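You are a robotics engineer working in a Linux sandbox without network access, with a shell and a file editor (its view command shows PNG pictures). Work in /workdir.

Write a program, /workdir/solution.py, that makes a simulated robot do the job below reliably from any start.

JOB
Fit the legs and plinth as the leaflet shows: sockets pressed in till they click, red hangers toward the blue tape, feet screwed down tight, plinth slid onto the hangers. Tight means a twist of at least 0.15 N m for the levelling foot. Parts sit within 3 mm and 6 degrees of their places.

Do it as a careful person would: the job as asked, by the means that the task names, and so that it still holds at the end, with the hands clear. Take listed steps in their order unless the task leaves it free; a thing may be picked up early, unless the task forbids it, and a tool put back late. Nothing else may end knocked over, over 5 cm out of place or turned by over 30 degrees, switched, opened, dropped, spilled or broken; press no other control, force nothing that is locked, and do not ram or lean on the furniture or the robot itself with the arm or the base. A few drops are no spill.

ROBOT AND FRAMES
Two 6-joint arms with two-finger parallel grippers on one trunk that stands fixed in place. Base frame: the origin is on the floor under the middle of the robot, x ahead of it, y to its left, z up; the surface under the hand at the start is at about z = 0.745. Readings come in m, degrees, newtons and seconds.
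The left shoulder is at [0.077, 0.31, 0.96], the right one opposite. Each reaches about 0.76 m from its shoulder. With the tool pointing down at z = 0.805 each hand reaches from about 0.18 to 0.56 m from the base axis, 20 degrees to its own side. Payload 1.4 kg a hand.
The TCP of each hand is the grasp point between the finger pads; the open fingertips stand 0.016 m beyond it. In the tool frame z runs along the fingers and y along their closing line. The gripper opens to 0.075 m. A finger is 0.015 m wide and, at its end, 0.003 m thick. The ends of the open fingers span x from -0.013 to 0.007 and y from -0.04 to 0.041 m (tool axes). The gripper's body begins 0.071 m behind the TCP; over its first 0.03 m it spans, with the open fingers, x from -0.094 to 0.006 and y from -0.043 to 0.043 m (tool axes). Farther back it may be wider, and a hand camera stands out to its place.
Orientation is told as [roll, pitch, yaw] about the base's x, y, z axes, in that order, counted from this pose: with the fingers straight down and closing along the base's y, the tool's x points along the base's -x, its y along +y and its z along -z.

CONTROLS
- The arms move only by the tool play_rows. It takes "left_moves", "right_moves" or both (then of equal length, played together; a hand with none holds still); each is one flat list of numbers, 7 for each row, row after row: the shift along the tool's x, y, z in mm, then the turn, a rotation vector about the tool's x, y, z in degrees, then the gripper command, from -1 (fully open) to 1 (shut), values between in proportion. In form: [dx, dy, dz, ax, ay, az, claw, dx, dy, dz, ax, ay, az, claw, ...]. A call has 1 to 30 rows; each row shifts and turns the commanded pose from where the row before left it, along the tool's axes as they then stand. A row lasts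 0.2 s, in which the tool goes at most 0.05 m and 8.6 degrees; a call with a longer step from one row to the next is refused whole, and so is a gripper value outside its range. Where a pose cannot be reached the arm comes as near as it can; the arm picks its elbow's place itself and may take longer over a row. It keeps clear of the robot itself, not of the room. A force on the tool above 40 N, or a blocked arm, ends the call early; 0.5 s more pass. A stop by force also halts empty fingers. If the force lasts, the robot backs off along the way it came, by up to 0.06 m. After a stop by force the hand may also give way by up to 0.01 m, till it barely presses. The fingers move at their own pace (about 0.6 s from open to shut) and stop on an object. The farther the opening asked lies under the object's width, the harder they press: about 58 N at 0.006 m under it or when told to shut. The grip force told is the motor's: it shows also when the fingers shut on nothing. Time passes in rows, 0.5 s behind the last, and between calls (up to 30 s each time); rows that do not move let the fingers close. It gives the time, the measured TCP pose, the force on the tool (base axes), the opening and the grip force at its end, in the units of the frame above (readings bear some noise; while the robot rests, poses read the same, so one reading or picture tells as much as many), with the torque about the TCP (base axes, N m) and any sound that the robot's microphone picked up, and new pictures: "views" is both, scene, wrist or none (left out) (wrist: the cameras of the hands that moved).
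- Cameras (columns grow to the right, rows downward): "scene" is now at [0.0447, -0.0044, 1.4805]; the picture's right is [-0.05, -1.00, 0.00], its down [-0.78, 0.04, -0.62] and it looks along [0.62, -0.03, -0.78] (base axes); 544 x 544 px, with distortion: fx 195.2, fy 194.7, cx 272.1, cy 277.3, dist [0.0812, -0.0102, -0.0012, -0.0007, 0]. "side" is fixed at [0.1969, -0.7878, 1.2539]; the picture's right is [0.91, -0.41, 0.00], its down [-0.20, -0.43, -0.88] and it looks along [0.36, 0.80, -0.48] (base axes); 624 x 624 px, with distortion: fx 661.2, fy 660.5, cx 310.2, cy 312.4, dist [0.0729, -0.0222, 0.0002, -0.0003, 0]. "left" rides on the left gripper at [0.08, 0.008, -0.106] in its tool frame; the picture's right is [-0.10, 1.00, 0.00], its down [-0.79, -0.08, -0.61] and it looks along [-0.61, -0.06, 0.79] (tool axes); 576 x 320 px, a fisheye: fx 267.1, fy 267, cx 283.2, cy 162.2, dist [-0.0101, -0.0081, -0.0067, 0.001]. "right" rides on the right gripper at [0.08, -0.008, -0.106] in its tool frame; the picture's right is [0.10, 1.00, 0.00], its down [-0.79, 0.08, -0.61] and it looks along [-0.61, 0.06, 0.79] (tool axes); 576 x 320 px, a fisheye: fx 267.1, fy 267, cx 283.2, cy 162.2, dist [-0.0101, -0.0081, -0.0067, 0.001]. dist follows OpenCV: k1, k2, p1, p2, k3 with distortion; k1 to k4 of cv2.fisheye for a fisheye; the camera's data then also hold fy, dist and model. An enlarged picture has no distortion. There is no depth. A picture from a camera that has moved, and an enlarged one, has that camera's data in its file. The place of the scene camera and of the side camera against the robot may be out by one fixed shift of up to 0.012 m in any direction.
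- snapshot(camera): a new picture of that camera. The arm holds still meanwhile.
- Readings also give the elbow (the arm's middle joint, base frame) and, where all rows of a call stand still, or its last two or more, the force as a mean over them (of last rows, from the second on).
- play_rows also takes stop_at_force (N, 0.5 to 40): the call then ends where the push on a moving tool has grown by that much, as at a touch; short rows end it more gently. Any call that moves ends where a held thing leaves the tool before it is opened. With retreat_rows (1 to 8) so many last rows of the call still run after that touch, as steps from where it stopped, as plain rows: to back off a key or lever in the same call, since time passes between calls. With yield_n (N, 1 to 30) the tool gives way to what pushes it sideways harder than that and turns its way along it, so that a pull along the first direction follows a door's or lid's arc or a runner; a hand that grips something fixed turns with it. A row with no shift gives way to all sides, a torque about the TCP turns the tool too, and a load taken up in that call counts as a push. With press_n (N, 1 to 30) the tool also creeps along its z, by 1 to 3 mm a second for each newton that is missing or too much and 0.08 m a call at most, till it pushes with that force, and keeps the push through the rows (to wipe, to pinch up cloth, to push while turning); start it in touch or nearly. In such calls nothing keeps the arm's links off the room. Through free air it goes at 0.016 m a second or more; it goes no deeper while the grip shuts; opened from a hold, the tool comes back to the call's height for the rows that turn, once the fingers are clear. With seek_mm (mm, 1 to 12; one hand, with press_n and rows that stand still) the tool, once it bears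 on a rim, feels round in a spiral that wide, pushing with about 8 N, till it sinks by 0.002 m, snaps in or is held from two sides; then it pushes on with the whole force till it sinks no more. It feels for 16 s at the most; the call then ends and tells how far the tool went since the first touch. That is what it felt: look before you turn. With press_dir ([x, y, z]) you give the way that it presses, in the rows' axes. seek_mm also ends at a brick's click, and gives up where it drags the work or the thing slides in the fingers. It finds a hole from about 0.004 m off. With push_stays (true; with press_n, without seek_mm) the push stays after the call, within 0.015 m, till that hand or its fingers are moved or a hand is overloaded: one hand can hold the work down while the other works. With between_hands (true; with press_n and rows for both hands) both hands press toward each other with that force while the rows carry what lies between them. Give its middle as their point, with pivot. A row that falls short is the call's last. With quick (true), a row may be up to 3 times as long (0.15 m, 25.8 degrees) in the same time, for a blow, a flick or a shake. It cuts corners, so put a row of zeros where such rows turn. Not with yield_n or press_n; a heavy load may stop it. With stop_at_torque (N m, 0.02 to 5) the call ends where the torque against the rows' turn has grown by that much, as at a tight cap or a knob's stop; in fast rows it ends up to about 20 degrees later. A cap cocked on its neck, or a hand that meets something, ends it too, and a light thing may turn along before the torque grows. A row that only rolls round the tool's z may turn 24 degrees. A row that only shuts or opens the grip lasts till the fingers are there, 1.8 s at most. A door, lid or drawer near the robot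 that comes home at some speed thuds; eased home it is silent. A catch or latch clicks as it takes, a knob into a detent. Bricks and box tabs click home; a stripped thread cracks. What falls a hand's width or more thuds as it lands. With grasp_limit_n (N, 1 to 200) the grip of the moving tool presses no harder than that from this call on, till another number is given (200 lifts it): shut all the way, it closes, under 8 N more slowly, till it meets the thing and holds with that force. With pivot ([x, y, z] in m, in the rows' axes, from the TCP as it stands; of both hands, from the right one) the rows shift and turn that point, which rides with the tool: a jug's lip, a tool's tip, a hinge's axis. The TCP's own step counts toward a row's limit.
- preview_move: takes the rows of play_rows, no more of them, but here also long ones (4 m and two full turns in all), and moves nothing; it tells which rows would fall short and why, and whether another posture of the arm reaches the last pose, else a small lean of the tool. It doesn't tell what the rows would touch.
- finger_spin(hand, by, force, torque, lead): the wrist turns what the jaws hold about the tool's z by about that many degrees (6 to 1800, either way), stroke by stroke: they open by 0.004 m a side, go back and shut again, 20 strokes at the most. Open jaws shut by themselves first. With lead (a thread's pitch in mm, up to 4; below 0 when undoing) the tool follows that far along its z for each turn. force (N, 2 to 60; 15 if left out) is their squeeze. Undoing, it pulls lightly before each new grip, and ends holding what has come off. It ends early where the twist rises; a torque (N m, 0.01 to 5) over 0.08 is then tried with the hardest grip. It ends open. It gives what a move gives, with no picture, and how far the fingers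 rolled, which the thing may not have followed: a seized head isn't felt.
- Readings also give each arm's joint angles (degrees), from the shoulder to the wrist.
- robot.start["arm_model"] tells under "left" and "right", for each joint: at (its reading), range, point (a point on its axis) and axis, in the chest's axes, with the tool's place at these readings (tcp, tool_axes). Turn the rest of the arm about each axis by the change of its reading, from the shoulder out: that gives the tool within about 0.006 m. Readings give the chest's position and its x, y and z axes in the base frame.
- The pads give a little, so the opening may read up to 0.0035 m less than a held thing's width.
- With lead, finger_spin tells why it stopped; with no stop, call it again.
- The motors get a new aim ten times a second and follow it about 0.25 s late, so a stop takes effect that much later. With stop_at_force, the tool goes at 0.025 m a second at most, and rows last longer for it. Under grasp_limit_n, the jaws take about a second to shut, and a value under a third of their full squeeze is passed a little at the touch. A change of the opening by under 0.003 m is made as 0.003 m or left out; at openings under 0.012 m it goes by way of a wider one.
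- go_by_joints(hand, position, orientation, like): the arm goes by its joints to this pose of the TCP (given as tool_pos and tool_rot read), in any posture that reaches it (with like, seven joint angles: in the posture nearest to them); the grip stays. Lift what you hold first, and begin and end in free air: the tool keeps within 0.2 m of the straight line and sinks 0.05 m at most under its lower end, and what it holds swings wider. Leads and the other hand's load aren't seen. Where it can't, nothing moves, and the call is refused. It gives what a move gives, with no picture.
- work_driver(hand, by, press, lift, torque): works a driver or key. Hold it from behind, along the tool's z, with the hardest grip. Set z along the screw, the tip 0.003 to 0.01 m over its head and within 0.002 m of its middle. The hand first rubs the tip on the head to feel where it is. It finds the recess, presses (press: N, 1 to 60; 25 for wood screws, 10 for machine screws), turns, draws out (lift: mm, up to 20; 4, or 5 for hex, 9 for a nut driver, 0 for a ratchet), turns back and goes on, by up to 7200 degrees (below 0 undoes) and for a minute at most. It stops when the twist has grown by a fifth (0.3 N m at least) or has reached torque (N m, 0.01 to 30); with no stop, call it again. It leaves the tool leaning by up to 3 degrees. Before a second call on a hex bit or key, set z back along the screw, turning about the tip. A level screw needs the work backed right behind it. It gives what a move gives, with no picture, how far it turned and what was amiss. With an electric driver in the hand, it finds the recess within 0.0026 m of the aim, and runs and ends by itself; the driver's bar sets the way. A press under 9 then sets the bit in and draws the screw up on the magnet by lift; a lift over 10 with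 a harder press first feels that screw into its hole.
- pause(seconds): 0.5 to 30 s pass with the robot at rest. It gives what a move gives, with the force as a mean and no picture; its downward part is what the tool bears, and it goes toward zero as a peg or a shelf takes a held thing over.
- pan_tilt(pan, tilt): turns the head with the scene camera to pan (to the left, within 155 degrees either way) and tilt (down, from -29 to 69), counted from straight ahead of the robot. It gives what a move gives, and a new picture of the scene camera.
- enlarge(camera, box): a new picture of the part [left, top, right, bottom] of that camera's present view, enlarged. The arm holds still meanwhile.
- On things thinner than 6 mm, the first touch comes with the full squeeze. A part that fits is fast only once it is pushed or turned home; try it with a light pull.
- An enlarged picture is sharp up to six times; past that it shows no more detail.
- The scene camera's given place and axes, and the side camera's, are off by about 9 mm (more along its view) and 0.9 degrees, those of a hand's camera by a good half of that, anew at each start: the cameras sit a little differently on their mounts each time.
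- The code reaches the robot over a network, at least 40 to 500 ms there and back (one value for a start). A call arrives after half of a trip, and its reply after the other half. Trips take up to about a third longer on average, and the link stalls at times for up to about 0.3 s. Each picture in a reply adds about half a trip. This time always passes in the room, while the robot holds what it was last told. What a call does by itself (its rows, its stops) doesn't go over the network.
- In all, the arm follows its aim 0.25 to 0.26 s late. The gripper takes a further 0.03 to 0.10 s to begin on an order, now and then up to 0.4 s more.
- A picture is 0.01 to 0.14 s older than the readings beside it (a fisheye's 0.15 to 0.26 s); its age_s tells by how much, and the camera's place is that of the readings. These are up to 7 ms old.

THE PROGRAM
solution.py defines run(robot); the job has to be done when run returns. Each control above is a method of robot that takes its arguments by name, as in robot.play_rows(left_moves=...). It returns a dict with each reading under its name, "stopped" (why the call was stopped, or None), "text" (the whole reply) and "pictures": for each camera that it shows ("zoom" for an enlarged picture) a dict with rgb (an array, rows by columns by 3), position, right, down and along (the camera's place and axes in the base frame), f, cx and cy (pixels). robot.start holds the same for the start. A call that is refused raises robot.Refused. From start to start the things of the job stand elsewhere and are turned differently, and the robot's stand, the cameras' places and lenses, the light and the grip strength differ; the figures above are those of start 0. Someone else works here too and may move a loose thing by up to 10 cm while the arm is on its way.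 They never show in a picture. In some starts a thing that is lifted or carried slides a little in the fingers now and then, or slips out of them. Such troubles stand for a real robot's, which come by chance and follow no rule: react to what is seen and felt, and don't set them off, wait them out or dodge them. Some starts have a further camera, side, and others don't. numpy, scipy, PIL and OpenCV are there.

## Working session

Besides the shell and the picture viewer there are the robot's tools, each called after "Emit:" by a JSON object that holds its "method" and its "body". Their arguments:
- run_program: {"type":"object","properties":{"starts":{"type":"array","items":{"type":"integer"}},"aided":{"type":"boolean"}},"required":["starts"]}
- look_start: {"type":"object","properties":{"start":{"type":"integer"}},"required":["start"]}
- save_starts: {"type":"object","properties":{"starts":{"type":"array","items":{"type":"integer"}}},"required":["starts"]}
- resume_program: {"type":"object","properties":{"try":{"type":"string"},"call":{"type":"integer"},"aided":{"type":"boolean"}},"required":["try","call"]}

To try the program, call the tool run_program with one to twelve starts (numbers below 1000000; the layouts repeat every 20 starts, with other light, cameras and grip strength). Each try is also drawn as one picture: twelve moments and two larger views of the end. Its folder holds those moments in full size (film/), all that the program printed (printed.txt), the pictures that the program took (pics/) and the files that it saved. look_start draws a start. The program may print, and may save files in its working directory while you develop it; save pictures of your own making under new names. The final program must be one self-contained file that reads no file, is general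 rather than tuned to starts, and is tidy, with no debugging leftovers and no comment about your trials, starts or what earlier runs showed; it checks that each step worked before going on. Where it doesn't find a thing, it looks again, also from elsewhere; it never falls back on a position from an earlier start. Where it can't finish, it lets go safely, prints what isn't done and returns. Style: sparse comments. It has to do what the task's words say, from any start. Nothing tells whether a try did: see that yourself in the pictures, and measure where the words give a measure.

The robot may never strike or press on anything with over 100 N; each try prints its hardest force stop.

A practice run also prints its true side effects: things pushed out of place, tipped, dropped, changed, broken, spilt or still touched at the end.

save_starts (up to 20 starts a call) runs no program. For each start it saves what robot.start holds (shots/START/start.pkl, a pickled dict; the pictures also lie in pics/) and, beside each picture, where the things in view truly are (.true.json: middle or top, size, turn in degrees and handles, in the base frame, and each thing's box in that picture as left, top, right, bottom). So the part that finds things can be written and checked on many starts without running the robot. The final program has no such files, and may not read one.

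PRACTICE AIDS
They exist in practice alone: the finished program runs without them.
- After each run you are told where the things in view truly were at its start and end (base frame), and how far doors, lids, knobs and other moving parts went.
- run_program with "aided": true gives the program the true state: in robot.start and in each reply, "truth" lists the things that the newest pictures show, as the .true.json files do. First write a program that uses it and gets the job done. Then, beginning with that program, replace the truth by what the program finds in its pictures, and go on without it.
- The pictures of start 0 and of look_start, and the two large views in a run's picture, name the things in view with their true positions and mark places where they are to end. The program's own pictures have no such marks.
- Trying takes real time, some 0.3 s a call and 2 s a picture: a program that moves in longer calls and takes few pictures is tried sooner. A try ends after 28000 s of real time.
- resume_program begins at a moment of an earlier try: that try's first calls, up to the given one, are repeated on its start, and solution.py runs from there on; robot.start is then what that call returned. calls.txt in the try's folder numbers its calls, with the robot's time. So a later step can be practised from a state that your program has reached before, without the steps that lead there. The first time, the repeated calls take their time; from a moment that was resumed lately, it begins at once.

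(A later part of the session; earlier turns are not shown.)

Emit:
{"method": "run_program", "body": {"starts": [461,600,621,642,663,684,705,726,747,768,789], "aided": false}}

```text
start 461: the program ran to its end; ended at 2532 s after 1381 calls; force stops 0; side effects: none; picture: runs/046_start461/film.png
truly, at the start (base frame, m): upturned unit floor middle [0.565, -0.04, 0.765], turned -90.0 degrees; square leg post middle [0.604, 0.152, 0.793], turned 105.0 degrees; square leg post middle [0.409, 0.194, 0.793], turned -72.0 degrees; square leg post middle [0.397, 0.306, 0.793], turned 64.0 degrees; square leg post middle [0.766, 0.306, 0.758], turned 11.0 degrees; plinth hanger middle [0.4, -0.037, 0.762], turned -148.0 degrees; plinth hanger middle [0.502, -0.317, 0.762], turned -176.0 degrees; short plinth middle [0.55, -0.421, 0.798], turned -180.0 degrees; knock in leg socket middle [0.648, 0.328, 0.772], turned 7.0 degrees; knock in leg socket middle [0.519, 0.39, 0.768], turned 86.0 degrees; knock in leg socket middle [0.468, 0.27, 0.772], turned 117.0 degrees; knock in leg socket middle [0.513, 0.17, 0.773], turned 117.0 degrees; levelling foot middle [0.415, -0.233, 0.768], turned -171.0 degrees; levelling foot middle [0.686, -0.348, 0.768], turned -9.0 degrees; levelling foot middle [0.568, -0.277, 0.769], turned 39.0 degrees; levelling foot middle [0.577, -0.366, 0.768], turned -14.0 degrees
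truly, at the end (base frame, m): upturned unit floor middle [0.466, -0.01, 0.765], turned -121.0 degrees; square leg post middle [0.444, 0.102, 0.817], turned -31.0 degrees; square leg post middle [0.467, -0.109, 0.817], turned 149.0 degrees; square leg post middle [0.553, 0.037, 0.817], turned 60.0 degrees; square leg post middle [0.358, -0.045, 0.817], turned 149.0 degrees; plinth hanger middle [0.473, -0.114, 0.808], turned -121.0 degrees; plinth hanger middle [0.559, 0.033, 0.808], turned -120.0 degrees; short plinth middle [0.541, -0.056, 0.818], turned -120.0 degrees; knock in leg socket middle [0.554, 0.037, 0.782], turned -31.0 degrees; knock in leg socket middle [0.444, 0.102, 0.782], turned -31.0 degrees; knock in leg socket middle [0.358, -0.045, 0.782], turned 59.0 degrees; knock in leg socket middle [0.467, -0.109, 0.782], turned 149.0 degrees; levelling foot middle [0.553, 0.037, 0.855], turned -113.0 degrees; levelling foot middle [0.358, -0.045, 0.855], turned -39.0 degrees; levelling foot middle [0.467, -0.109, 0.855], turned 164.0 degrees; levelling foot middle [0.444, 0.102, 0.855], turned 104.0 degrees

start 600: the program ran to its end; ended at 2272 s after 1152 calls; force stops 0; side effects: none; picture: runs/046_start600/film.png
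truly, at the start (base frame, m): upturned unit floor middle [0.517, -0.01, 0.765], turned -94.0 degrees; square leg post middle [0.562, 0.248, 0.793], turned -9.0 degrees; square leg post middle [0.431, 0.195, 0.793], turned 44.0 degrees; square leg post middle [0.526, 0.348, 0.793], turned 71.0 degrees; square leg post middle [0.356, 0.234, 0.793], turned -1.0 degrees; plinth hanger middle [0.383, -0.244, 0.762], turned -170.0 degrees; plinth hanger middle [0.453, -0.301, 0.762], turned -27.0 degrees; short plinth middle [0.497, -0.404, 0.798], turned 179.0 degrees; knock in leg socket middle [0.352, 0.385, 0.768], turned 53.0 degrees; knock in leg socket middle [0.645, 0.336, 0.772], turned -64.0 degrees; knock in leg socket middle [0.428, 0.286, 0.772], turned -30.0 degrees; knock in leg socket middle [0.642, 0.256, 0.772], turned -154.0 degrees; levelling foot middle [0.599, -0.224, 0.769], turned -91.0 degrees; levelling foot middle [0.357, -0.317, 0.768], turned 0.0 degrees; levelling foot middle [0.519, -0.223, 0.769], turned -91.0 degrees; levelling foot middle [0.518, -0.303, 0.769], turned -91.0 degrees
truly, at the end (base frame, m): upturned unit floor middle [0.411, 0.005, 0.765], turned -127.0 degrees; square leg post middle [0.401, -0.094, 0.817], turned -37.0 degrees; square leg post middle [0.402, 0.118, 0.817], turned -127.0 degrees; square leg post middle [0.301, -0.018, 0.817], turned -127.0 degrees; square leg post middle [0.504, 0.042, 0.817], turned -37.0 degrees; plinth hanger middle [0.407, -0.099, 0.808], turned -128.0 degrees; plinth hanger middle [0.509, 0.037, 0.808], turned -128.0 degrees; short plinth middle [0.483, -0.049, 0.818], turned -127.0 degrees; knock in leg socket middle [0.403, 0.118, 0.782], turned -37.0 degrees; knock in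 leg socket middle [0.504, 0.042, 0.782], turned -127.0 degrees; knock in leg socket middle [0.3, -0.018, 0.782], turned -37.0 degrees; knock in leg socket middle [0.402, -0.094, 0.782], turned 143.0 degrees; levelling foot middle [0.402, 0.118, 0.855], turned -38.0 degrees; levelling foot middle [0.504, 0.042, 0.855], turned 71.0 degrees; levelling foot middle [0.401, -0.094, 0.855], turned -40.0 degrees; levelling foot middle [0.301, -0.018, 0.855], turned 141.0 degrees

start 621: the simulator could not run this start; take another

start 642: the simulator could not run this start; take another

start 663: the program ran to its end; ended at 2288 s after 1190 calls; force stops 0; side effects: none; picture: runs/046_start663/film.png
truly, at the start (base frame, m): upturned unit floor middle [0.408, 0.012, 0.765], turned -90.0 degrees; square leg post middle [0.45, 0.293, 0.793], turned 175.0 degrees; square leg post middle [0.272, 0.409, 0.793], turned -164.0 degrees; square leg post middle [0.264, 0.225, 0.793], turned -134.0 degrees; square leg post middle [0.243, 0.017, 0.793], turned 135.0 degrees; plinth hanger middle [0.236, -0.301, 0.761], turned -116.0 degrees; plinth hanger middle [0.345, -0.258, 0.762], turned 157.0 degrees; short plinth middle [0.431, -0.337, 0.798], turned 6.0 degrees; knock in leg socket middle [0.552, 0.386, 0.768], turned 136.0 degrees; knock in leg socket middle [0.366, 0.349, 0.772], turned 25.0 degrees; knock in leg socket middle [0.454, 0.392, 0.772], turned -93.0 degrees; knock in leg socket middle [0.281, 0.333, 0.772], turned 164.0 degrees; levelling foot middle [0.543, -0.162, 0.768], turned -170.0 degrees; levelling foot middle [0.496, -0.267, 0.769], turned -90.0 degrees; levelling foot middle [0.348, -0.168, 0.768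], turned 14.0 degrees; levelling foot middle [0.416, -0.268, 0.769], turned -90.0 degrees
truly, at the end (base frame, m): upturned unit floor middle [0.34, -0.026, 0.765], turned -67.0 degrees; square leg post middle [0.355, 0.072, 0.817], turned 112.0 degrees; square leg post middle [0.303, -0.134, 0.817], turned 111.0 degrees; square leg post middle [0.238, 0.023, 0.817], turned 111.0 degrees; square leg post middle [0.42, -0.085, 0.817], turned 22.0 degrees; plinth hanger middle [0.362, 0.074, 0.808], turned -68.0 degrees; plinth hanger middle [0.427, -0.083, 0.808], turned -68.0 degrees; short plinth middle [0.422, 0.006, 0.818], turned -68.0 degrees; knock in leg socket middle [0.421, -0.085, 0.782], turned 23.0 degrees; knock in leg socket middle [0.303, -0.134, 0.782], turned 23.0 degrees; knock in leg socket middle [0.238, 0.023, 0.782], turned -67.0 degrees; knock in leg socket middle [0.355, 0.072, 0.782], turned 113.0 degrees; levelling foot middle [0.355, 0.072, 0.855], turned -144.0 degrees; levelling foot middle [0.303, -0.134, 0.855], turned 114.0 degrees; levelling foot middle [0.238, 0.023, 0.855], turned -1.0 degrees; levelling foot middle [0.42, -0.085, 0.855], turned 114.0 degrees

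start 684: the simulator could not run this start; take another

start 705: the simulator could not run this start; take another

start 726: the program ran to its end; ended at 2385 s after 1138 calls; force stops 0; side effects: none; picture: runs/046_start726/film.png
truly, at the start (base frame, m): upturned unit floor middle [0.456, 0.079, 0.765], turned -91.0 degrees; square leg post middle [0.519, 0.409, 0.793], turned -2.0 degrees; square leg post middle [0.307, 0.121, 0.793], turned -178.0 degrees; square leg post middle [0.389, 0.351, 0.793], turned -37.0 degrees; square leg post middle [0.341, 0.316, 0.793], turned 16.0 degrees; plinth hanger middle [0.407, -0.14, 0.762], turned -150.0 degrees; plinth hanger middle [0.377, -0.21, 0.762], turned -94.0 degrees; short plinth middle [0.435, -0.302, 0.798], turned 179.0 degrees; knock in leg socket middle [0.459, 0.467, 0.772], turned 39.0 degrees; knock in leg socket middle [0.283, 0.218, 0.768], turned 81.0 degrees; knock in leg socket middle [0.295, 0.449, 0.772], turned -61.0 degrees; knock in leg socket middle [0.552, 0.464, 0.772], turned -100.0 degrees; levelling foot middle [0.571, -0.136, 0.769], turned 34.0 degrees; levelling foot middle [0.537, -0.203, 0.769], turned -91.0 degrees; levelling foot middle [0.484, -0.138, 0.769], turned -80.0 degrees; levelling foot middle [0.475, -0.249, 0.768], turned -105.0 degrees
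truly, at the end (base frame, m): upturned unit floor middle [0.369, 0.081, 0.765], turned -111.0 degrees; square leg post middle [0.269, 0.027, 0.817], turned 158.0 degrees; square leg post middle [0.329, 0.187, 0.817], turned 68.0 degrees; square leg post middle [0.447, 0.142, 0.817], turned 159.0 degrees; square leg post middle [0.387, -0.017, 0.817], turned -111.0 degrees; plinth hanger middle [0.454, 0.139, 0.808], turned -111.0 degrees; plinth hanger middle [0.394, -0.02, 0.808], turned -111.0 degrees; short plinth middle [0.451, 0.048, 0.818], turned -111.0 degrees; knock in leg socket middle [0.329, 0.187, 0.782], turned -111.0 degrees; knock in leg socket middle [0.388, -0.017, 0.782], turned -21.0 degrees; knock in leg socket middle [0.269, 0.027, 0.782], turned 159.0 degrees; knock in leg socket middle [0.448, 0.142, 0.782], turned -111.0 degrees; levelling foot middle [0.329, 0.187, 0.855], turned 111.0 degrees; levelling foot middle [0.269, 0.027, 0.855], turned 147.0 degrees; levelling foot middle [0.447, 0.142, 0.855], turned -157.0 degrees; levelling foot middle [0.387, -0.017, 0.855], turned -19.0 degrees

start 747: the program ran to its end; ended at 2545 s after 1105 calls; force stops 0; side effects: none; picture: runs/046_start747/film.png
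truly, at the start (base frame, m): upturned unit floor middle [0.414, 0.109, 0.765], turned -91.0 degrees; square leg post middle [0.254, 0.204, 0.793], turned -71.0 degrees; square leg post middle [0.262, 0.293, 0.793], turned -14.0 degrees; square leg post middle [0.494, 0.293, 0.793], turned 62.0 degrees; square leg post middle [0.305, 0.592, 0.758], turned -6.0 degrees; plinth hanger middle [0.243, 0.0, 0.762], turned 137.0 degrees; plinth hanger middle [0.342, -0.16, 0.762], turned 79.0 degrees; short plinth middle [0.523, -0.302, 0.798], turned 25.0 degrees; knock in leg socket middle [0.498, 0.452, 0.772], turned 107.0 degrees; knock in leg socket middle [0.53, 0.367, 0.772], turned -143.0 degrees; knock in leg socket middle [0.244, 0.403, 0.768], turned -70.0 degrees; knock in leg socket middle [0.365, 0.541, 0.768], turned 168.0 degrees; levelling foot middle [0.215, -0.142, 0.767], turned -87.0 degrees; levelling foot middle [0.427, -0.143, 0.769], turned 68.0 degrees; levelling foot middle [0.566, -0.132, 0.759], turned 86.0 degrees; levelling foot middle [0.33, -0.305, 0.769], turned 96.0 degrees
truly, at the end (base frame, m): upturned unit floor middle [0.412, 0.11, 0.765], turned -91.0 degrees; square leg post middle [0.462, 0.024, 0.817], turned -1.0 degrees; square leg post middle [0.336, 0.025, 0.817], turned 178.0 degrees; square leg post middle [0.464, 0.194, 0.817], turned 89.0 degrees; square leg post middle [0.337, 0.195, 0.817], turned 88.0 degrees; plinth hanger middle [0.471, 0.194, 0.808], turned -91.0 degrees; plinth hanger middle [0.47, 0.024, 0.808], turned -91.0 degrees; short plinth middle [0.5, 0.108, 0.818], turned -90.0 degrees; knock in leg socket middle [0.336, 0.025, 0.782], turned -91.0 degrees; knock in leg socket middle [0.464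, 0.194, 0.782], turned 179.0 degrees; knock in leg socket middle [0.463, 0.024, 0.782], turned -1.0 degrees; knock in leg socket middle [0.337, 0.195, 0.782], turned -1.0 degrees; levelling foot middle [0.338, 0.195, 0.855], turned 72.0 degrees; levelling foot middle [0.462, 0.024, 0.855], turned 50.0 degrees; levelling foot middle [0.336, 0.025, 0.855], turned 69.0 degrees; levelling foot middle [0.464, 0.194, 0.855], turned 35.0 degrees

start 768: the simulator could not run this start; take another

start 789: the simulator could not run this start; take another
```

```bash
cd /workdir && md5sum solution.py && ls -d runs/046* && wc -c runs/046*/printed.txt; cat /tmp/chk44.py
```

```text
ca4dd0f4cbdbfab163e853cb20f17941  solution.py
runs/046_start461
runs/046_start600
runs/046_start621
runs/046_start642
runs/046_start663
runs/046_start684
runs/046_start705
runs/046_start726
runs/046_start747
runs/046_start768
runs/046_start789
0 runs/046_start461/printed.txt
0 runs/046_start600/printed.txt
0 runs/046_start621/printed.txt
0 runs/046_start642/printed.txt
0 runs/046_start663/printed.txt
0 runs/046_start684/printed.txt
0 runs/046_start705/printed.txt
0 runs/046_start726/printed.txt
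0 runs/046_start747/printed.txt
0 runs/046_start768/printed.txt
0 runs/046_start789/printed.txt
0 total
import numpy as np
# floor(x,y,yaw); posts; hangers; plinth; sockets (x,y,yaw); feet (x,y)
D={
730:((381,-57,-92),[(435,26,178),(303,-139,177),(429,-143,88),(309,31,176)],[(437,-144,-92),(442,26,-92)],(469,-61,-92),[(430,-143,88),(436,27,-92),(309,31,-92),(303,-139,-92)],[(435,26),(309,31),(303,-139),(429,-143)]),
751:((383,-35,-93),[(439,48,-2),(304,-116,-5),(312,54,86),(430,-122,-93)],[(438,-122,-92),(446,48,-92)],(471,-37,-93),[(439,48,-93),(431,-122,-93),(304,-116,-93),(312,54,177)],[(439,48),(304,-116),(312,54),(430,-121)]),
772:((394,46,-93),[(450,128,177),(324,134,85),(441,-42,-93),(315,-36,85)],[(457,128,-93),(448,-41,-93)],(482,43,-93),[(315,-36,-3),(442,-42,-93),(450,128,-93),(324,134,177)],[(324,135),(315,-36),(441,-42),(450,128)]),
793:((421,54,-108),[(496,118,-18),(443,-43,-108),(323,-3,71),(376,158,160)],[(449,-46,-109),(503,116,-108)],(504,25,-108),[(497,118,-18),(443,-43,72),(376,158,-108),(323,-3,-108)],[(323,-3),(376,158),(496,118),(442,-43)]),
814:((430,-136,-94),[(488,-56,176),(475,-225,176),(349,-216,-6),(361,-46,174)],[(495,-57,-96),(483,-226,-96)],(518,-145,-94),[(361,-46,86),(349,-216,176),(488,-55,-94),(476,-225,-94)],[(361,-46),(349,-216),(488,-56),(475,-225)]),
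835:((347,71,-179),[(262,145,-1),(432,147,89),(433,20,-88),(263,18,-89)],[(433,12,-176),(264,10,-179)],(351,-20,-179),[(431,147,-179),(262,145,91),(263,18,-89),(433,20,-179)],[(433,20),(262,145),(432,147),(263,18)]),
856:((330,2,-93),[(386,85,-3),(259,91,-94),(251,-79,-94),(377,-85,87)],[(393,84,-93),(385,-86,-93)],(420,-2,-92),[(378,-85,177),(386,85,87),(259,91,87),(251,-79,177)],[(386,85),(251,-79),(259,91),(377,-85)]),
877:((387,55,-111),[(466,115,-111),(348,161,-23),(287,2,-23),(405,-44,159)],[(473,112,-111),(411,-47,-111)],(470,22,-111),[(467,115,-21),(405,-43,159),(287,2,-111),(348,161,-111)],[(348,161),(287,2),(405,-44),(466,115)]),
898:((388,-23,-103),[(334,77,-14),(457,49,77),(296,-89,77),(420,-117,77)],[(465,46,-104),(427,-119,-104)],(476,-44,-103),[(420,-117,-103),(334,77,167),(458,49,-103),(296,-89,167)],[(296,-89),(457,49),(420,-117),(334,77)]),
919:((330,-29,-93),[(260,60,-5),(251,-110,85),(377,-117,177),(386,53,177)],[(394,52,-93),(384,-117,-93)],(419,-33,-93),[(377,-117,-3),(260,60,-3),(251,-110,-93),(387,53,87)],[(386,53),(251,-110),(260,60),(377,-117)])}
S=np.array([(85,51.3),(-85,51.3),(85,-75.2),(-85,-75.2)]);Hn=S[:2]+[0,7.7]
def near(P,Q): return np.linalg.norm(P[:,None]-Q,axis=2).min(1)
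for n,(B,po,ha,pl,so,fo) in D.items():
    def loc(P,y):
        c,s=np.cos(np.radians(y)),np.sin(np.radians(y));return (np.array(P,float).reshape(-1,len(P[0]))[:,:2]-B[:2])@np.array([[c,-s],[s,c]])
    y=min(np.arange(B[2]-.6,B[2]+.6,.02),key=lambda y:(near(loc(so,y),S)**2).sum())
    w=lambda P,per:max(abs((p[2]-y+per/2)%per-per/2) for p in P)
    print(n,'mm: socket %.1f post %.1f hanger %.1f foot %.1f'%tuple(near(loc(P,y),Q).max() for P,Q in((so,S),(po,S),(ha,Hn),(fo,S))),'plinth xy',loc([pl],y).round(1),'deg: %.1f %.1f %.1f %.1f'%(w(so,90),w(po,90),w(ha,360),w([pl],360)))
```

```bash
cd /workdir && for d in runs/046_*; do echo "== $d: $(ls $d | tr '\n' ' ') pics $(ls $d/pics 2>/dev/null | wc -l)"; [ -f $d/calls.txt ] && tail -2 $d/calls.txt; stat -c '%y %n' $d $d/solution.py $d/printed.txt $d/calls.txt 2>/dev/null | cut -c12-19,36-; f=$(ls -t $d/pics 2>/dev/null | head -1); [ -n "$f" ] && stat -c '%y %n' $d/pics/$f | cut -c12-19,36-; done; df -h /workdir /tmp | cat; free -g; nproc; uptime
```

```text
== runs/046_start461: calls.txt film film.png pics printed.txt solution.py  pics 670
1380 2531.7 s enlarge
1381 2532.1 s enlarge
13:20:05 runs/046_start461
12:01:09 runs/046_start461/solution.py
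12:01:09 runs/046_start461/printed.txt
00:00:00 runs/046_start461/calls.txt
00:00:00 runs/046_start461/pics/000_left.json
== runs/046_start600: calls.txt film film.png pics printed.txt solution.py  pics 584
1151 2271.0 s enlarge
1152 2271.6 s enlarge
13:19:18 runs/046_start600
12:01:28 runs/046_start600/solution.py
12:01:28 runs/046_start600/printed.txt
00:00:00 runs/046_start600/calls.txt
00:00:00 runs/046_start600/pics/000_left.json
== runs/046_start621: pics printed.txt solution.py  pics 98
12:01:10 runs/046_start621
12:01:10 runs/046_start621/solution.py
12:01:10 runs/046_start621/printed.txt
00:00:00 runs/046_start621/pics/000_left.json
== runs/046_start642: pics printed.txt solution.py  pics 84
12:01:51 runs/046_start642
12:01:50 runs/046_start642/solution.py
12:01:51 runs/046_start642/printed.txt
00:00:00 runs/046_start642/pics/000_left.json
== runs/046_start663: calls.txt film film.png pics printed.txt solution.py  pics 634
1189 2287.7 s enlarge
1190 2288.2 s enlarge
13:14:43 runs/046_start663
12:01:08 runs/046_start663/solution.py
12:01:08 runs/046_start663/printed.txt
00:00:00 runs/046_start663/calls.txt
00:00:00 runs/046_start663/pics/000_left.json
== runs/046_start684: pics printed.txt solution.py  pics 78
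12:01:30 runs/046_start684
12:01:30 runs/046_start684/solution.py
12:01:30 runs/046_start684/printed.txt
00:00:00 runs/046_start684/pics/000_left.json
== runs/046_start705: pics printed.txt solution.py  pics 102
12:01:31 runs/046_start705
12:01:30 runs/046_start705/solution.py
12:01:31 runs/046_start705/printed.txt
00:00:00 runs/046_start705/pics/000_left.json
== runs/046_start726: calls.txt film film.png pics printed.txt solution.py  pics 590
1137 2383.9 s enlarge
1138 2384.5 s enlarge
13:18:47 runs/046_start726
12:01:09 runs/046_start726/solution.py
12:01:10 runs/046_start726/printed.txt
00:00:00 runs/046_start726/calls.txt
00:00:00 runs/046_start726/pics/000_left.json
== runs/046_start747: calls.txt film film.png pics printed.txt solution.py  pics 548
1104 2543.5 s enlarge
1105 2544.4 s enlarge
13:16:46 runs/046_start747
12:01:50 runs/046_start747/solution.py
12:01:50 runs/046_start747/printed.txt
00:00:00 runs/046_start747/calls.txt
00:00:00 runs/046_start747/pics/000_left.json
== runs/046_start768: pics printed.txt solution.py  pics 68
12:01:30 runs/046_start768
12:01:30 runs/046_start768/solution.py
12:01:30 runs/046_start768/printed.txt
00:00:00 runs/046_start768/pics/000_left.json
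== runs/046_start789: pics printed.txt solution.py  pics 88
12:01:48 runs/046_start789
12:01:47 runs/046_start789/solution.py
12:01:48 runs/046_start789/printed.txt
00:00:00 runs/046_start789/pics/000_left.json
Filesystem      Size  Used Avail Use% Mounted on
/dev/vda        252G   18G   64G  22% /
/dev/vda        252G   18G   64G  22% /
               total        used        free      shared  buff/cache   available
Mem:               3           0           3           0           0           3
Swap:              0           0           0
2
 14:23:46 up 1 day, 16:14,  0 users,  load average: 0.00, 0.00, 0.00
```

```bash
cd /workdir && cat > /tmp/chk46.py <<'E'
D={
461:((466,-10,-121),[(444,102,-31),(467,-109,149),(553,37,60),(358,-45,149)],[(473,-114,-121),(559,33,-120)],(541,-56,-120),[(554,37,-31),(444,102,-31),(358,-45,59),(467,-109,149)],[(553,37),(358,-45),(467,-109),(444,102)]),
600:((411,5,-127),[(401,-94,-37),(402,118,-127),(301,-18,-127),(504,42,-37)],[(407,-99,-128),(509,37,-128)],(483,-49,-127),[(403,118,-37),(504,42,-127),(300,-18,-37),(402,-94,143)],[(402,118),(504,42),(401,-94),(301,-18)]),
663:((340,-26,-67),[(355,72,112),(303,-134,111),(238,23,111),(420,-85,22)],[(362,74,-68),(427,-83,-68)],(422,6,-68),[(421,-85,23),(303,-134,23),(238,23,-67),(355,72,113)],[(355,72),(303,-134),(238,23),(420,-85)]),
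726:((369,81,-111),[(269,27,158),(329,187,68),(447,142,159),(387,-17,-111)],[(454,139,-111),(394,-20,-111)],(451,48,-111),[(329,187,-111),(388,-17,-21),(269,27,159),(448,142,-111)],[(329,187),(269,27),(447,142),(387,-17)]),
747:((412,110,-91),[(462,24,-1),(336,25,178),(464,194,89),(337,195,88)],[(471,194,-91),(470,24,-91)],(500,108,-90),[(336,25,-91),(464,194,179),(463,24,-1),(337,195,-1)],[(338,195),(462,24),(336,25),(464,194)])}
E
(echo "import numpy as np"; cat /tmp/chk46.py; sed -n '/^S=/,$p' /tmp/chk44.py) > /tmp/c46.py; python3 /tmp/c46.py
```

```text
461 mm: socket 0.7 post 0.7 hanger 1.0 foot 0.7 plinth xy [[ 1.5 88. ]] deg: 0.5 0.5 0.5 0.5
600 mm: socket 1.1 post 1.2 hanger 0.6 foot 1.2 plinth xy [[-0.1 90. ]] deg: 0.0 0.0 1.0 0.0
663 mm: socket 1.0 post 0.7 hanger 1.3 foot 0.7 plinth xy [[ 2.1 88. ]] deg: 0.3 1.7 0.7 0.7
726 mm: socket 1.3 post 0.9 hanger 0.9 foot 0.9 plinth xy [[ 2.1 88.4]] deg: 0.4 1.4 0.4 0.4
747 mm: socket 0.7 post 0.9 hanger 0.8 foot 0.9 plinth xy [[ 1.4 88. ]] deg: 0.6 1.6 0.6 0.4
```

View /workdir/runs/046_start461/film.png

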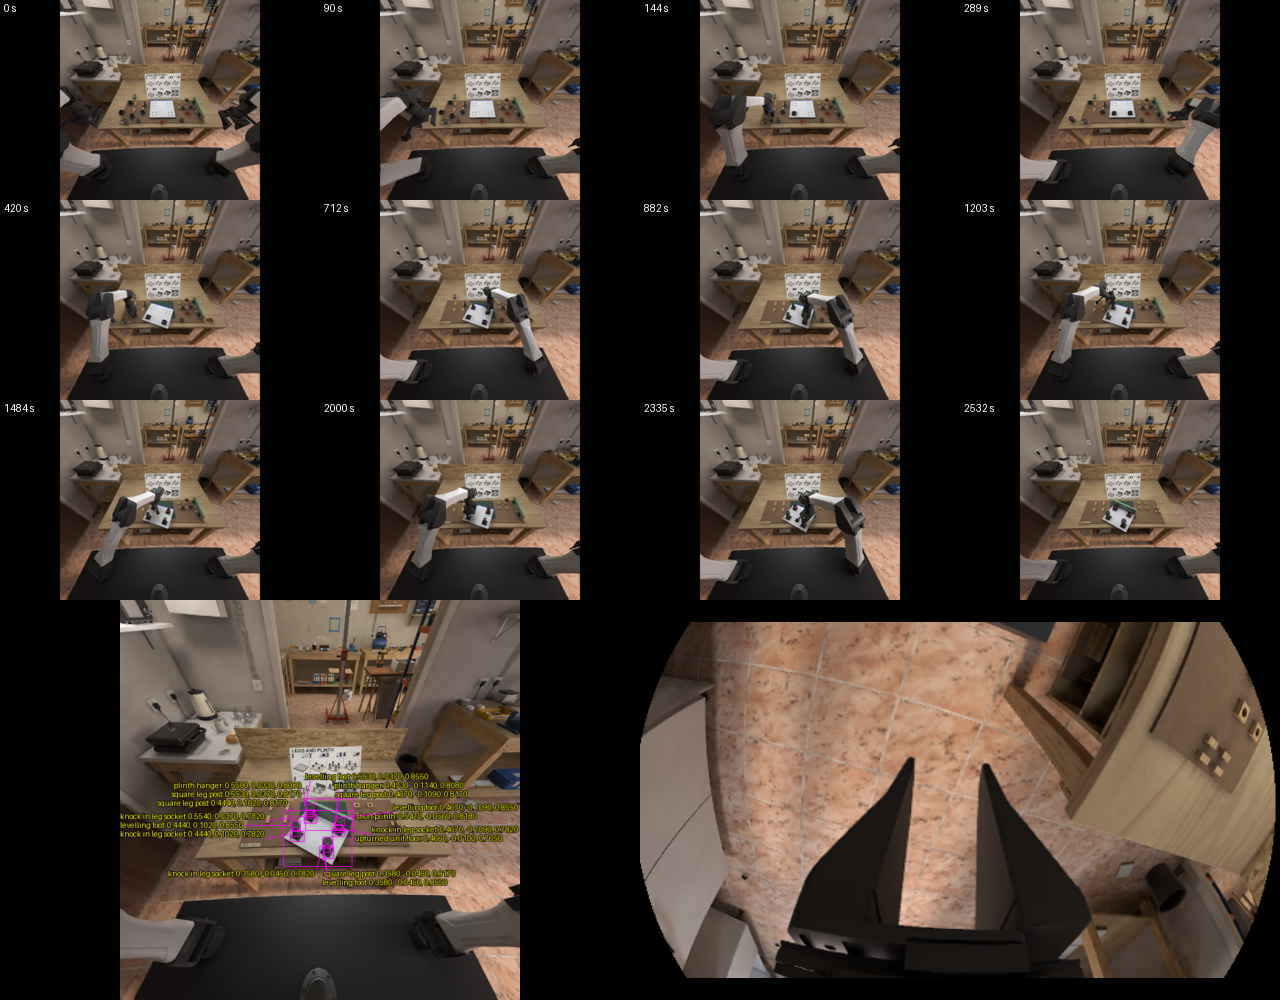

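Emit:
{"method": "look_start", "body": {"start": 801}}

```text
clock: 0.0
left_tool_pos: [0.2739, 0.4439, 0.9748]
left_tool_rot: [0.7, -0.1, 0.0]
left_ft_force: [0.5, 0.5, -0.6]
left_ft_torque: [0.01, 0.0, -0.01]
left_width: 0.075
left_grip_force: 0.1
left_joint angles: [-28.8, 4.7, 0.0, 100.9, 74.0, 90.6, -28.8]
left_elbow: [0.096, 0.32, 1.2231]
right_tool_pos: [0.3521, -0.2274, 0.9755]
right_tool_rot: [0.4, -0.3, -0.2]
right_ft_force: [0.5, -0.6, 0.8]
right_ft_torque: [-0.01, -0.02, -0.01]
right_width: 0.075
right_grip_force: 0.1
right_joint angles: [12.0, 15.4, 0.0, 88.0, 76.2, 89.7, 12.2]
right_elbow: [0.148, -0.281, 1.2151]
chest position: [-0.0, -0.0, 0.9601]
chest axes: [[1.0, 0.0, 0.0], [0.0, 1.0, 0.0], [0.0, 0.0, 1.0]]
head pan, tilt: [-1.3, 47.7]
pictures: runs/047_start801/pics/000_scene.png, runs/047_start801/pics/000_right.png, runs/047_start801/pics/000_left.png, runs/047_start801/pics/000_side.png
```

Emit:
{"method": "run_program", "body": {"starts": [821,822,824,825,828,829,834,855], "aided": false}}

```text
start 821: the program ran to its end; ended at 2100 s after 1290 calls; force stops 0; side effects: none; picture: runs/048_start821/film.png
truly, at the start (base frame, m): upturned unit floor middle [0.565, -0.04, 0.765], turned -90.0 degrees; square leg post middle [0.604, 0.152, 0.793], turned 105.0 degrees; square leg post middle [0.409, 0.194, 0.793], turned -72.0 degrees; square leg post middle [0.397, 0.306, 0.793], turned 64.0 degrees; square leg post middle [0.766, 0.306, 0.758], turned 11.0 degrees; plinth hanger middle [0.4, -0.038, 0.762], turned -148.0 degrees; plinth hanger middle [0.502, -0.317, 0.762], turned -176.0 degrees; short plinth middle [0.55, -0.421, 0.798], turned 180.0 degrees; knock in leg socket middle [0.648,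 0.328, 0.772], turned 7.0 degrees; knock in leg socket middle [0.519, 0.39, 0.768], turned 85.0 degrees; knock in leg socket middle [0.468, 0.27, 0.772], turned 117.0 degrees; knock in leg socket middle [0.513, 0.169, 0.773], turned 117.0 degrees; levelling foot middle [0.415, -0.233, 0.768], turned -171.0 degrees; levelling foot middle [0.686, -0.348, 0.768], turned -9.0 degrees; levelling foot middle [0.568, -0.277, 0.769], turned 39.0 degrees; levelling foot middle [0.577, -0.366, 0.768], turned -14.0 degrees
truly, at the end (base frame, m): upturned unit floor middle [0.477, -0.007, 0.765], turned -112.0 degrees; square leg post middle [0.44, 0.1, 0.817], turned 66.0 degrees; square leg post middle [0.493, -0.105, 0.817], turned -112.0 degrees; square leg post middle [0.557, 0.052, 0.817], turned 68.0 degrees; square leg post middle [0.376, -0.057, 0.817], turned -114.0 degrees; plinth hanger middle [0.5, -0.108, 0.808], turned -112.0 degrees; plinth hanger middle [0.564, 0.049, 0.808], turned -112.0 degrees; short plinth middle [0.558, -0.041, 0.818], turned -112.0 degrees; knock in leg socket middle [0.558, 0.053, 0.782], turned -22.0 degrees; knock in leg socket middle [0.44, 0.1, 0.782], turned -22.0 degrees; knock in leg socket middle [0.376, -0.057, 0.782], turned 68.0 degrees; knock in leg socket middle [0.494, -0.105, 0.782], turned 158.0 degrees; levelling foot middle [0.493, -0.105, 0.855], turned -177.0 degrees; levelling foot middle [0.376, -0.057, 0.855], turned -22.0 degrees; levelling foot middle [0.557, 0.052, 0.855], turned 139.0 degrees; levelling foot middle [0.44, 0.1, 0.855], turned 111.0 degrees

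start 822: the program ran to its end; ended at 2206 s after 1224 calls; force stops 0; side effects: none; picture: runs/048_start822/film.png
truly, at the start (base frame, m): upturned unit floor middle [0.509, -0.058, 0.765], turned -90.0 degrees; square leg post middle [0.421, 0.161, 0.793], turned -97.0 degrees; square leg post middle [0.442, 0.252, 0.793], turned 167.0 degrees; square leg post middle [0.343, 0.291, 0.793], turned -47.0 degrees; square leg post middle [0.353, 0.118, 0.793], turned 20.0 degrees; plinth hanger middle [0.343, -0.2, 0.762], turned -65.0 degrees; plinth hanger middle [0.43, -0.383, 0.762], turned 79.0 degrees; short plinth middle [0.495, -0.439, 0.798], turned -180.0 degrees; knock in leg socket middle [0.51, 0.313, 0.772], turned -79.0 degrees; knock in leg socket middle [0.532, 0.232, 0.773], turned -129.0 degrees; knock in leg socket middle [0.367, 0.375, 0.768], turned 2.0 degrees; knock in leg socket middle [0.624, 0.329, 0.772], turned -30.0 degrees; levelling foot middle [0.622, -0.277, 0.769], turned -173.0 degrees; levelling foot middle [0.607, -0.365, 0.769], turned 127.0 degrees; levelling foot middle [0.451, -0.263, 0.768], turned -179.0 degrees; levelling foot middle [0.515, -0.338, 0.769], turned -90.0 degrees
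truly, at the end (base frame, m): upturned unit floor middle [0.425, -0.024, 0.765], turned -113.0 degrees; square leg post middle [0.39, 0.084, 0.817], turned 155.0 degrees; square leg post middle [0.439, -0.123, 0.817], turned 157.0 degrees; square leg post middle [0.506, 0.034, 0.817], turned -23.0 degrees; square leg post middle [0.322, -0.072, 0.817], turned -115.0 degrees; plinth hanger middle [0.512, 0.03, 0.808], turned -113.0 degrees; plinth hanger middle [0.445, -0.126, 0.808], turned -114.0 degrees; short plinth middle [0.506, -0.06, 0.818], turned -113.0 degrees; knock in leg socket middle [0.322, -0.072, 0.782], turned -23.0 degrees; knock in leg socket middle [0.439, -0.123, 0.782], turned -113.0 degrees; knock in leg socket middle [0.39, 0.084, 0.782], turned -23.0 degrees; knock in leg socket middle [0.506, 0.034, 0.782], turned -23.0 degrees; levelling foot middle [0.322, -0.072, 0.855], turned 158.0 degrees; levelling foot middle [0.39, 0.084, 0.855], turned -163.0 degrees; levelling foot middle [0.506, 0.034, 0.855], turned -115.0 degrees; levelling foot middle [0.439, -0.123, 0.855], turned -22.0 degrees

start 824: the program ran to its end; ended at 2040 s after 1167 calls; force stops 0; side effects: none; picture: runs/048_start824/film.png
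truly, at the start (base frame, m): upturned unit floor middle [0.433, 0.06, 0.765], turned -13.0 degrees; square leg post middle [0.52, 0.25, 0.793], turned -122.0 degrees; square leg post middle [0.39, 0.463, 0.793], turned 22.0 degrees; square leg post middle [0.303, 0.383, 0.793], turned 21.0 degrees; square leg post middle [0.574, 0.24, 0.793], turned 12.0 degrees; plinth hanger middle [0.318, -0.133, 0.762], turned -77.0 degrees; plinth hanger middle [0.363, -0.255, 0.762], turned -28.0 degrees; short plinth middle [0.45, -0.321, 0.798], turned -180.0 degrees; knock in leg socket middle [0.588, 0.313, 0.772], turned 38.0 degrees; knock in leg socket middle [0.46, 0.483, 0.768], turned -98.0 degrees; knock in leg socket middle [0.545, 0.418, 0.772], turned 21.0 degrees; knock in leg socket middle [0.455, 0.275, 0.773], turned -90.0 degrees; levelling foot middle [0.55, -0.14, 0.769], turned -90.0 degrees; levelling foot middle [0.552, -0.256, 0.769], turned 145.0 degrees; levelling foot middle [0.46, -0.164, 0.769], turned -48.0 degrees; levelling foot middle [0.448, -0.267, 0.768], turned -173.0 degrees
truly, at the end (base frame, m): upturned unit floor middle [0.422, 0.071, 0.765], turned -11.0 degrees; square leg post middle [0.349, 0.139, 0.817], turned 168.0 degrees; square leg post middle [0.492, -0.019, 0.817], turned -11.0 degrees; square leg post middle [0.516, 0.106, 0.817], turned 78.0 degrees; square leg post middle [0.325, 0.014, 0.817], turned 167.0 degrees; plinth hanger middle [0.518, 0.113, 0.808], turned -13.0 degrees; plinth hanger middle [0.351, 0.146, 0.808], turned -13.0 degrees; short plinth middle [0.44, 0.16, 0.818], turned -11.0 degrees; knock in leg socket middle [0.516, 0.106, 0.782], turned -11.0 degrees; knock in leg socket middle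 [0.325, 0.014, 0.782], turned 79.0 degrees; knock in leg socket middle [0.491, -0.019, 0.782], turned -11.0 degrees; knock in leg socket middle [0.349, 0.139, 0.782], turned 169.0 degrees; levelling foot middle [0.325, 0.014, 0.855], turned -99.0 degrees; levelling foot middle [0.349, 0.139, 0.855], turned -77.0 degrees; levelling foot middle [0.492, -0.019, 0.855], turned -92.0 degrees; levelling foot middle [0.516, 0.106, 0.855], turned 128.0 degrees

start 825: the program ran to its end; ended at 2141 s after 1279 calls; force stops 0; side effects: none; picture: runs/048_start825/film.png
truly, at the start (base frame, m): upturned unit floor middle [0.513, 0.101, 0.765], turned -89.0 degrees; square leg post middle [0.47, 0.519, 0.793], turned -93.0 degrees; square leg post middle [0.34, 0.279, 0.793], turned 156.0 degrees; square leg post middle [0.442, 0.339, 0.793], turned -90.0 degrees; square leg post middle [0.682, 0.331, 0.777], turned -177.0 degrees; plinth hanger middle [0.345, -0.1, 0.762], turned -43.0 degrees; plinth hanger middle [0.451, -0.176, 0.762], turned -160.0 degrees; short plinth middle [0.507, -0.28, 0.798], turned -179.0 degrees; knock in leg socket middle [0.339, 0.382, 0.768], turned 92.0 degrees; knock in leg socket middle [0.587, 0.318, 0.773], turned -89.0 degrees; knock in leg socket middle [0.488, 0.453, 0.772], turned -166.0 degrees; knock in leg socket middle [0.401, 0.504, 0.772], turned -92.0 degrees; levelling foot middle [0.428, -0.087, 0.768], turned 159.0 degrees; levelling foot middle [0.652, -0.155, 0.768], turned 131.0 degrees; levelling foot middle [0.328, 0.085, 0.759], turned -47.0 degrees; levelling foot middle [0.525, -0.207, 0.769], turned -19.0 degrees
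truly, at the end (base frame, m): upturned unit floor middle [0.427, 0.136, 0.765], turned -90.0 degrees; square leg post middle [0.352, 0.051, 0.817], turned 178.0 degrees; square leg post middle [0.478, 0.051, 0.817], turned 90.0 degrees; square leg post middle [0.479, 0.221, 0.817], turned 180.0 degrees; square leg post middle [0.352, 0.221, 0.817], turned 88.0 degrees; plinth hanger middle [0.486, 0.051, 0.808], turned -90.0 degrees; plinth hanger middle [0.486, 0.221, 0.808], turned -90.0 degrees; short plinth middle [0.515, 0.137, 0.818], turned -90.0 degrees; knock in leg socket middle [0.352, 0.051, 0.782], turned -90.0 degrees; knock in leg socket middle [0.479, 0.05, 0.782], turned -90.0 degrees; knock in leg socket middle [0.352, 0.221, 0.782], turned -90.0 degrees; knock in leg socket middle [0.479, 0.22, 0.782], turned 90.0 degrees; levelling foot middle [0.478, 0.051, 0.855], turned -168.0 degrees; levelling foot middle [0.352, 0.221, 0.855], turned -33.0 degrees; levelling foot middle [0.479, 0.221, 0.855], turned 127.0 degrees; levelling foot middle [0.352, 0.051, 0.855], turned -38.0 degrees

start 828: the program ran to its end; ended at 2359 s after 1298 calls; force stops 0; side effects: none; picture: runs/048_start828/film.png
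truly, at the start (base frame, m): upturned unit floor middle [0.458, -0.034, 0.765], turned -89.0 degrees; square leg post middle [0.399, 0.173, 0.793], turned -80.0 degrees; square leg post middle [0.295, 0.03, 0.793], turned -25.0 degrees; square leg post middle [0.565, 0.246, 0.793], turned -55.0 degrees; square leg post middle [0.521, 0.248, 0.793], turned -86.0 degrees; plinth hanger middle [0.297, -0.35, 0.762], turned -58.0 degrees; plinth hanger middle [0.386, -0.296, 0.762], turned 8.0 degrees; short plinth middle [0.45, -0.415, 0.798], turned -179.0 degrees; knock in leg socket middle [0.427, 0.39, 0.768], turned -33.0 degrees; knock in leg socket middle [0.417, 0.282, 0.773], turned -25.0 degrees; knock in leg socket middle [0.279, 0.312, 0.768], turned 84.0 degrees; knock in leg socket middle [0.538, 0.383, 0.768], turned -100.0 degrees; levelling foot middle [0.499, -0.225, 0.769], turned 12.0 degrees; levelling foot middle [0.586, -0.316, 0.768], turned -152.0 degrees; levelling foot middle [0.293, -0.238, 0.768], turned 57.0 degrees; levelling foot middle [0.459, -0.29, 0.769], turned -9.0 degrees
truly, at the end (base frame, m): upturned unit floor middle [0.38, -0.077, 0.765], turned -90.0 degrees; square leg post middle [0.432, -0.162, 0.817], turned -180.0 degrees; square leg post middle [0.431, 0.008, 0.817], turned 0.0 degrees; square leg post middle [0.304, 0.007, 0.817], turned 179.0 degrees; square leg post middle [0.305, -0.163, 0.817], turned -1.0 degrees; plinth hanger middle [0.438, 0.007, 0.808], turned -90.0 degrees; plinth hanger middle [0.44, -0.162, 0.808], turned -91.0 degrees; short plinth middle [0.469, -0.078, 0.818], turned -89.0 degrees; knock in leg socket middle [0.305, -0.163, 0.782], turned -180.0 degrees; knock in leg socket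 middle [0.304, 0.007, 0.782], turned 0.0 degrees; knock in leg socket middle [0.432, -0.162, 0.782], turned 0.0 degrees; knock in leg socket middle [0.431, 0.008, 0.782], turned 90.0 degrees; levelling foot middle [0.431, 0.008, 0.855], turned 41.0 degrees; levelling foot middle [0.304, 0.007, 0.855], turned 152.0 degrees; levelling foot middle [0.305, -0.163, 0.855], turned 56.0 degrees; levelling foot middle [0.432, -0.162, 0.855], turned 40.0 degrees

start 829: the program ran to its end; ended at 2056 s after 1129 calls; force stops 0; side effects: none; picture: runs/048_start829/film.png
truly, at the start (base frame, m): upturned unit floor middle [0.413, 0.097, 0.765], turned -90.0 degrees; square leg post middle [0.367, 0.578, 0.758], turned 66.0 degrees; square leg post middle [0.355, 0.402, 0.793], turned -179.0 degrees; square leg post middle [0.302, 0.479, 0.793], turned -95.0 degrees; square leg post middle [0.417, 0.378, 0.793], turned -63.0 degrees; plinth hanger middle [0.261, -0.099, 0.762], turned -61.0 degrees; plinth hanger middle [0.352, -0.233, 0.762], turned 88.0 degrees; short plinth middle [0.4, -0.283, 0.798], turned -180.0 degrees; knock in leg socket middle [0.242, 0.351, 0.768], turned 110.0 degrees; knock in leg socket middle [0.527, 0.286, 0.772], turned 46.0 degrees; knock in leg socket middle [0.56, 0.414, 0.768], turned -6.0 degrees; knock in leg socket middle [0.446, 0.503, 0.772], turned -92.0 degrees; levelling foot middle [0.566, -0.165, 0.759], turned -136.0 degrees; levelling foot middle [0.467, -0.161, 0.769], turned 1.0 degrees; levelling foot middle [0.357, -0.144, 0.768], turned -14.0 degrees; levelling foot middle [0.289, -0.177, 0.768], turned -99.0 degrees
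truly, at the end (base frame, m): upturned unit floor middle [0.331, 0.06, 0.765], turned -92.0 degrees; square leg post middle [0.26, 0.147, 0.817], turned -93.0 degrees; square leg post middle [0.253, -0.023, 0.817], turned 86.0 degrees; square leg post middle [0.38, -0.028, 0.817], turned -92.0 degrees; square leg post middle [0.386, 0.142, 0.817], turned 178.0 degrees; plinth hanger middle [0.393, 0.142, 0.808], turned -92.0 degrees; plinth hanger middle [0.387, -0.028, 0.808], turned -92.0 degrees; short plinth middle [0.419, 0.055, 0.818], turned -92.0 degrees; knock in leg socket middle [0.386, 0.143, 0.782], turned 88.0 degrees; knock in leg socket middle [0.26, 0.147, 0.782], turned -2.0 degrees; knock in leg socket middle [0.38, -0.027, 0.782], turned -92.0 degrees; knock in leg socket middle [0.253, -0.023, 0.782], turned 178.0 degrees; levelling foot middle [0.253, -0.023, 0.855], turned -47.0 degrees; levelling foot middle [0.38, -0.028, 0.855], turned 1.0 degrees; levelling foot middle [0.26, 0.147, 0.855], turned -5.0 degrees; levelling foot middle [0.386, 0.142, 0.855], turned 125.0 degrees

start 834: the program ran to its end; ended at 2153 s after 1224 calls; force stops 0; side effects: none; picture: runs/048_start834/film.png
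truly, at the start (base frame, m): upturned unit floor middle [0.515, -0.095, 0.765], turned -89.0 degrees; square leg post middle [0.493, 0.176, 0.793], turned 114.0 degrees; square leg post middle [0.415, 0.157, 0.793], turned 6.0 degrees; square leg post middle [0.401, 0.381, 0.758], turned -179.0 degrees; square leg post middle [0.621, 0.078, 0.793], turned -122.0 degrees; plinth hanger middle [0.348, -0.108, 0.762], turned 166.0 degrees; plinth hanger middle [0.43, -0.392, 0.762], turned -52.0 degrees; short plinth middle [0.584, -0.507, 0.798], turned 19.0 degrees; knock in leg socket middle [0.557, 0.31, 0.772], turned 110.0 degrees; knock in leg socket middle [0.346, 0.102, 0.768], turned -179.0 degrees; knock in leg socket middle [0.599, 0.18, 0.772], turned -114.0 degrees; knock in leg socket middle [0.361, 0.339, 0.768], turned -84.0 degrees; levelling foot middle [0.329, -0.301, 0.759], turned -89.0 degrees; levelling foot middle [0.634, -0.405, 0.769], turned 179.0 degrees; levelling foot middle [0.522, -0.295, 0.769], turned -89.0 degrees; levelling foot middle [0.499, -0.356, 0.769], turned 5.0 degrees
truly, at the end (base frame, m): upturned unit floor middle [0.438, -0.136, 0.765], turned -91.0 degrees; square leg post middle [0.487, -0.223, 0.817], turned -91.0 degrees; square leg post middle [0.491, -0.053, 0.817], turned -1.0 degrees; square leg post middle [0.364, -0.05, 0.817], turned -3.0 degrees; square leg post middle [0.361, -0.22, 0.817], turned -93.0 degrees; plinth hanger middle [0.498, -0.053, 0.808], turned -91.0 degrees; plinth hanger middle [0.495, -0.223, 0.808], turned -92.0 degrees; short plinth middle [0.527, -0.138, 0.818], turned -91.0 degrees; knock in leg socket middle [0.361, -0.22, 0.782], turned -1.0 degrees; knock in leg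 socket middle [0.364, -0.05, 0.782], turned 179.0 degrees; knock in leg socket middle [0.488, -0.222, 0.782], turned 89.0 degrees; knock in leg socket middle [0.491, -0.052, 0.782], turned -91.0 degrees; levelling foot middle [0.487, -0.223, 0.855], turned -61.0 degrees; levelling foot middle [0.364, -0.05, 0.855], turned 180.0 degrees; levelling foot middle [0.491, -0.053, 0.855], turned -15.0 degrees; levelling foot middle [0.361, -0.22, 0.855], turned -86.0 degrees

start 855: the program ran to its end; ended at 2195 s after 1080 calls; force stops 0; side effects: none; picture: runs/048_start855/film.png
truly, at the start (base frame, m): upturned unit floor middle [0.348, 0.074, 0.765], turned 180.0 degrees; square leg post middle [0.546, 0.268, 0.793], turned -172.0 degrees; square leg post middle [0.37, 0.291, 0.793], turned -106.0 degrees; square leg post middle [0.26, 0.425, 0.793], turned -20.0 degrees; square leg post middle [0.492, 0.224, 0.795], turned -59.0 degrees; plinth hanger middle [0.324, -0.079, 0.762], turned 92.0 degrees; plinth hanger middle [0.254, -0.181, 0.762], turned -24.0 degrees; short plinth middle [0.401, -0.278, 0.798], turned 180.0 degrees; knock in leg socket middle [0.568, 0.458, 0.768], turned 25.0 degrees; knock in leg socket middle [0.372, 0.371, 0.772], turned 89.0 degrees; knock in leg socket middle [0.382, 0.468, 0.772], turned -64.0 degrees; knock in leg socket middle [0.247, 0.24, 0.768], turned -152.0 degrees; levelling foot middle [0.535, -0.102, 0.769], turned 25.0 degrees; levelling foot middle [0.553, -0.216, 0.768], turned -94.0 degrees; levelling foot middle [0.422, -0.097, 0.769], turned -90.0 degrees; levelling foot middle [0.39, -0.191, 0.769], turned -79.0 degrees
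truly, at the end (base frame, m): upturned unit floor middle [0.345, 0.073, 0.765], turned -180.0 degrees; square leg post middle [0.26, 0.147, 0.817], turned -1.0 degrees; square leg post middle [0.43, 0.148, 0.817], turned 89.0 degrees; square leg post middle [0.43, 0.021, 0.817], turned -90.0 degrees; square leg post middle [0.26, 0.021, 0.817], turned -90.0 degrees; plinth hanger middle [0.431, 0.014, 0.808], turned -180.0 degrees; plinth hanger middle [0.261, 0.013, 0.808], turned -180.0 degrees; short plinth middle [0.346, -0.017, 0.818], turned -180.0 degrees; knock in leg socket middle [0.43, 0.021, 0.782], turned -180.0 degrees; knock in leg socket middle [0.26, 0.02, 0.782], turned 0.0 degrees; knock in leg socket middle [0.26, 0.147, 0.782], turned -180.0 degrees; knock in leg socket middle [0.43, 0.148, 0.782], turned -90.0 degrees; levelling foot middle [0.43, 0.021, 0.855], turned 12.0 degrees; levelling foot middle [0.26, 0.147, 0.855], turned 14.0 degrees; levelling foot middle [0.43, 0.148, 0.855], turned -164.0 degrees; levelling foot middle [0.26, 0.021, 0.855], turned -91.0 degrees
```

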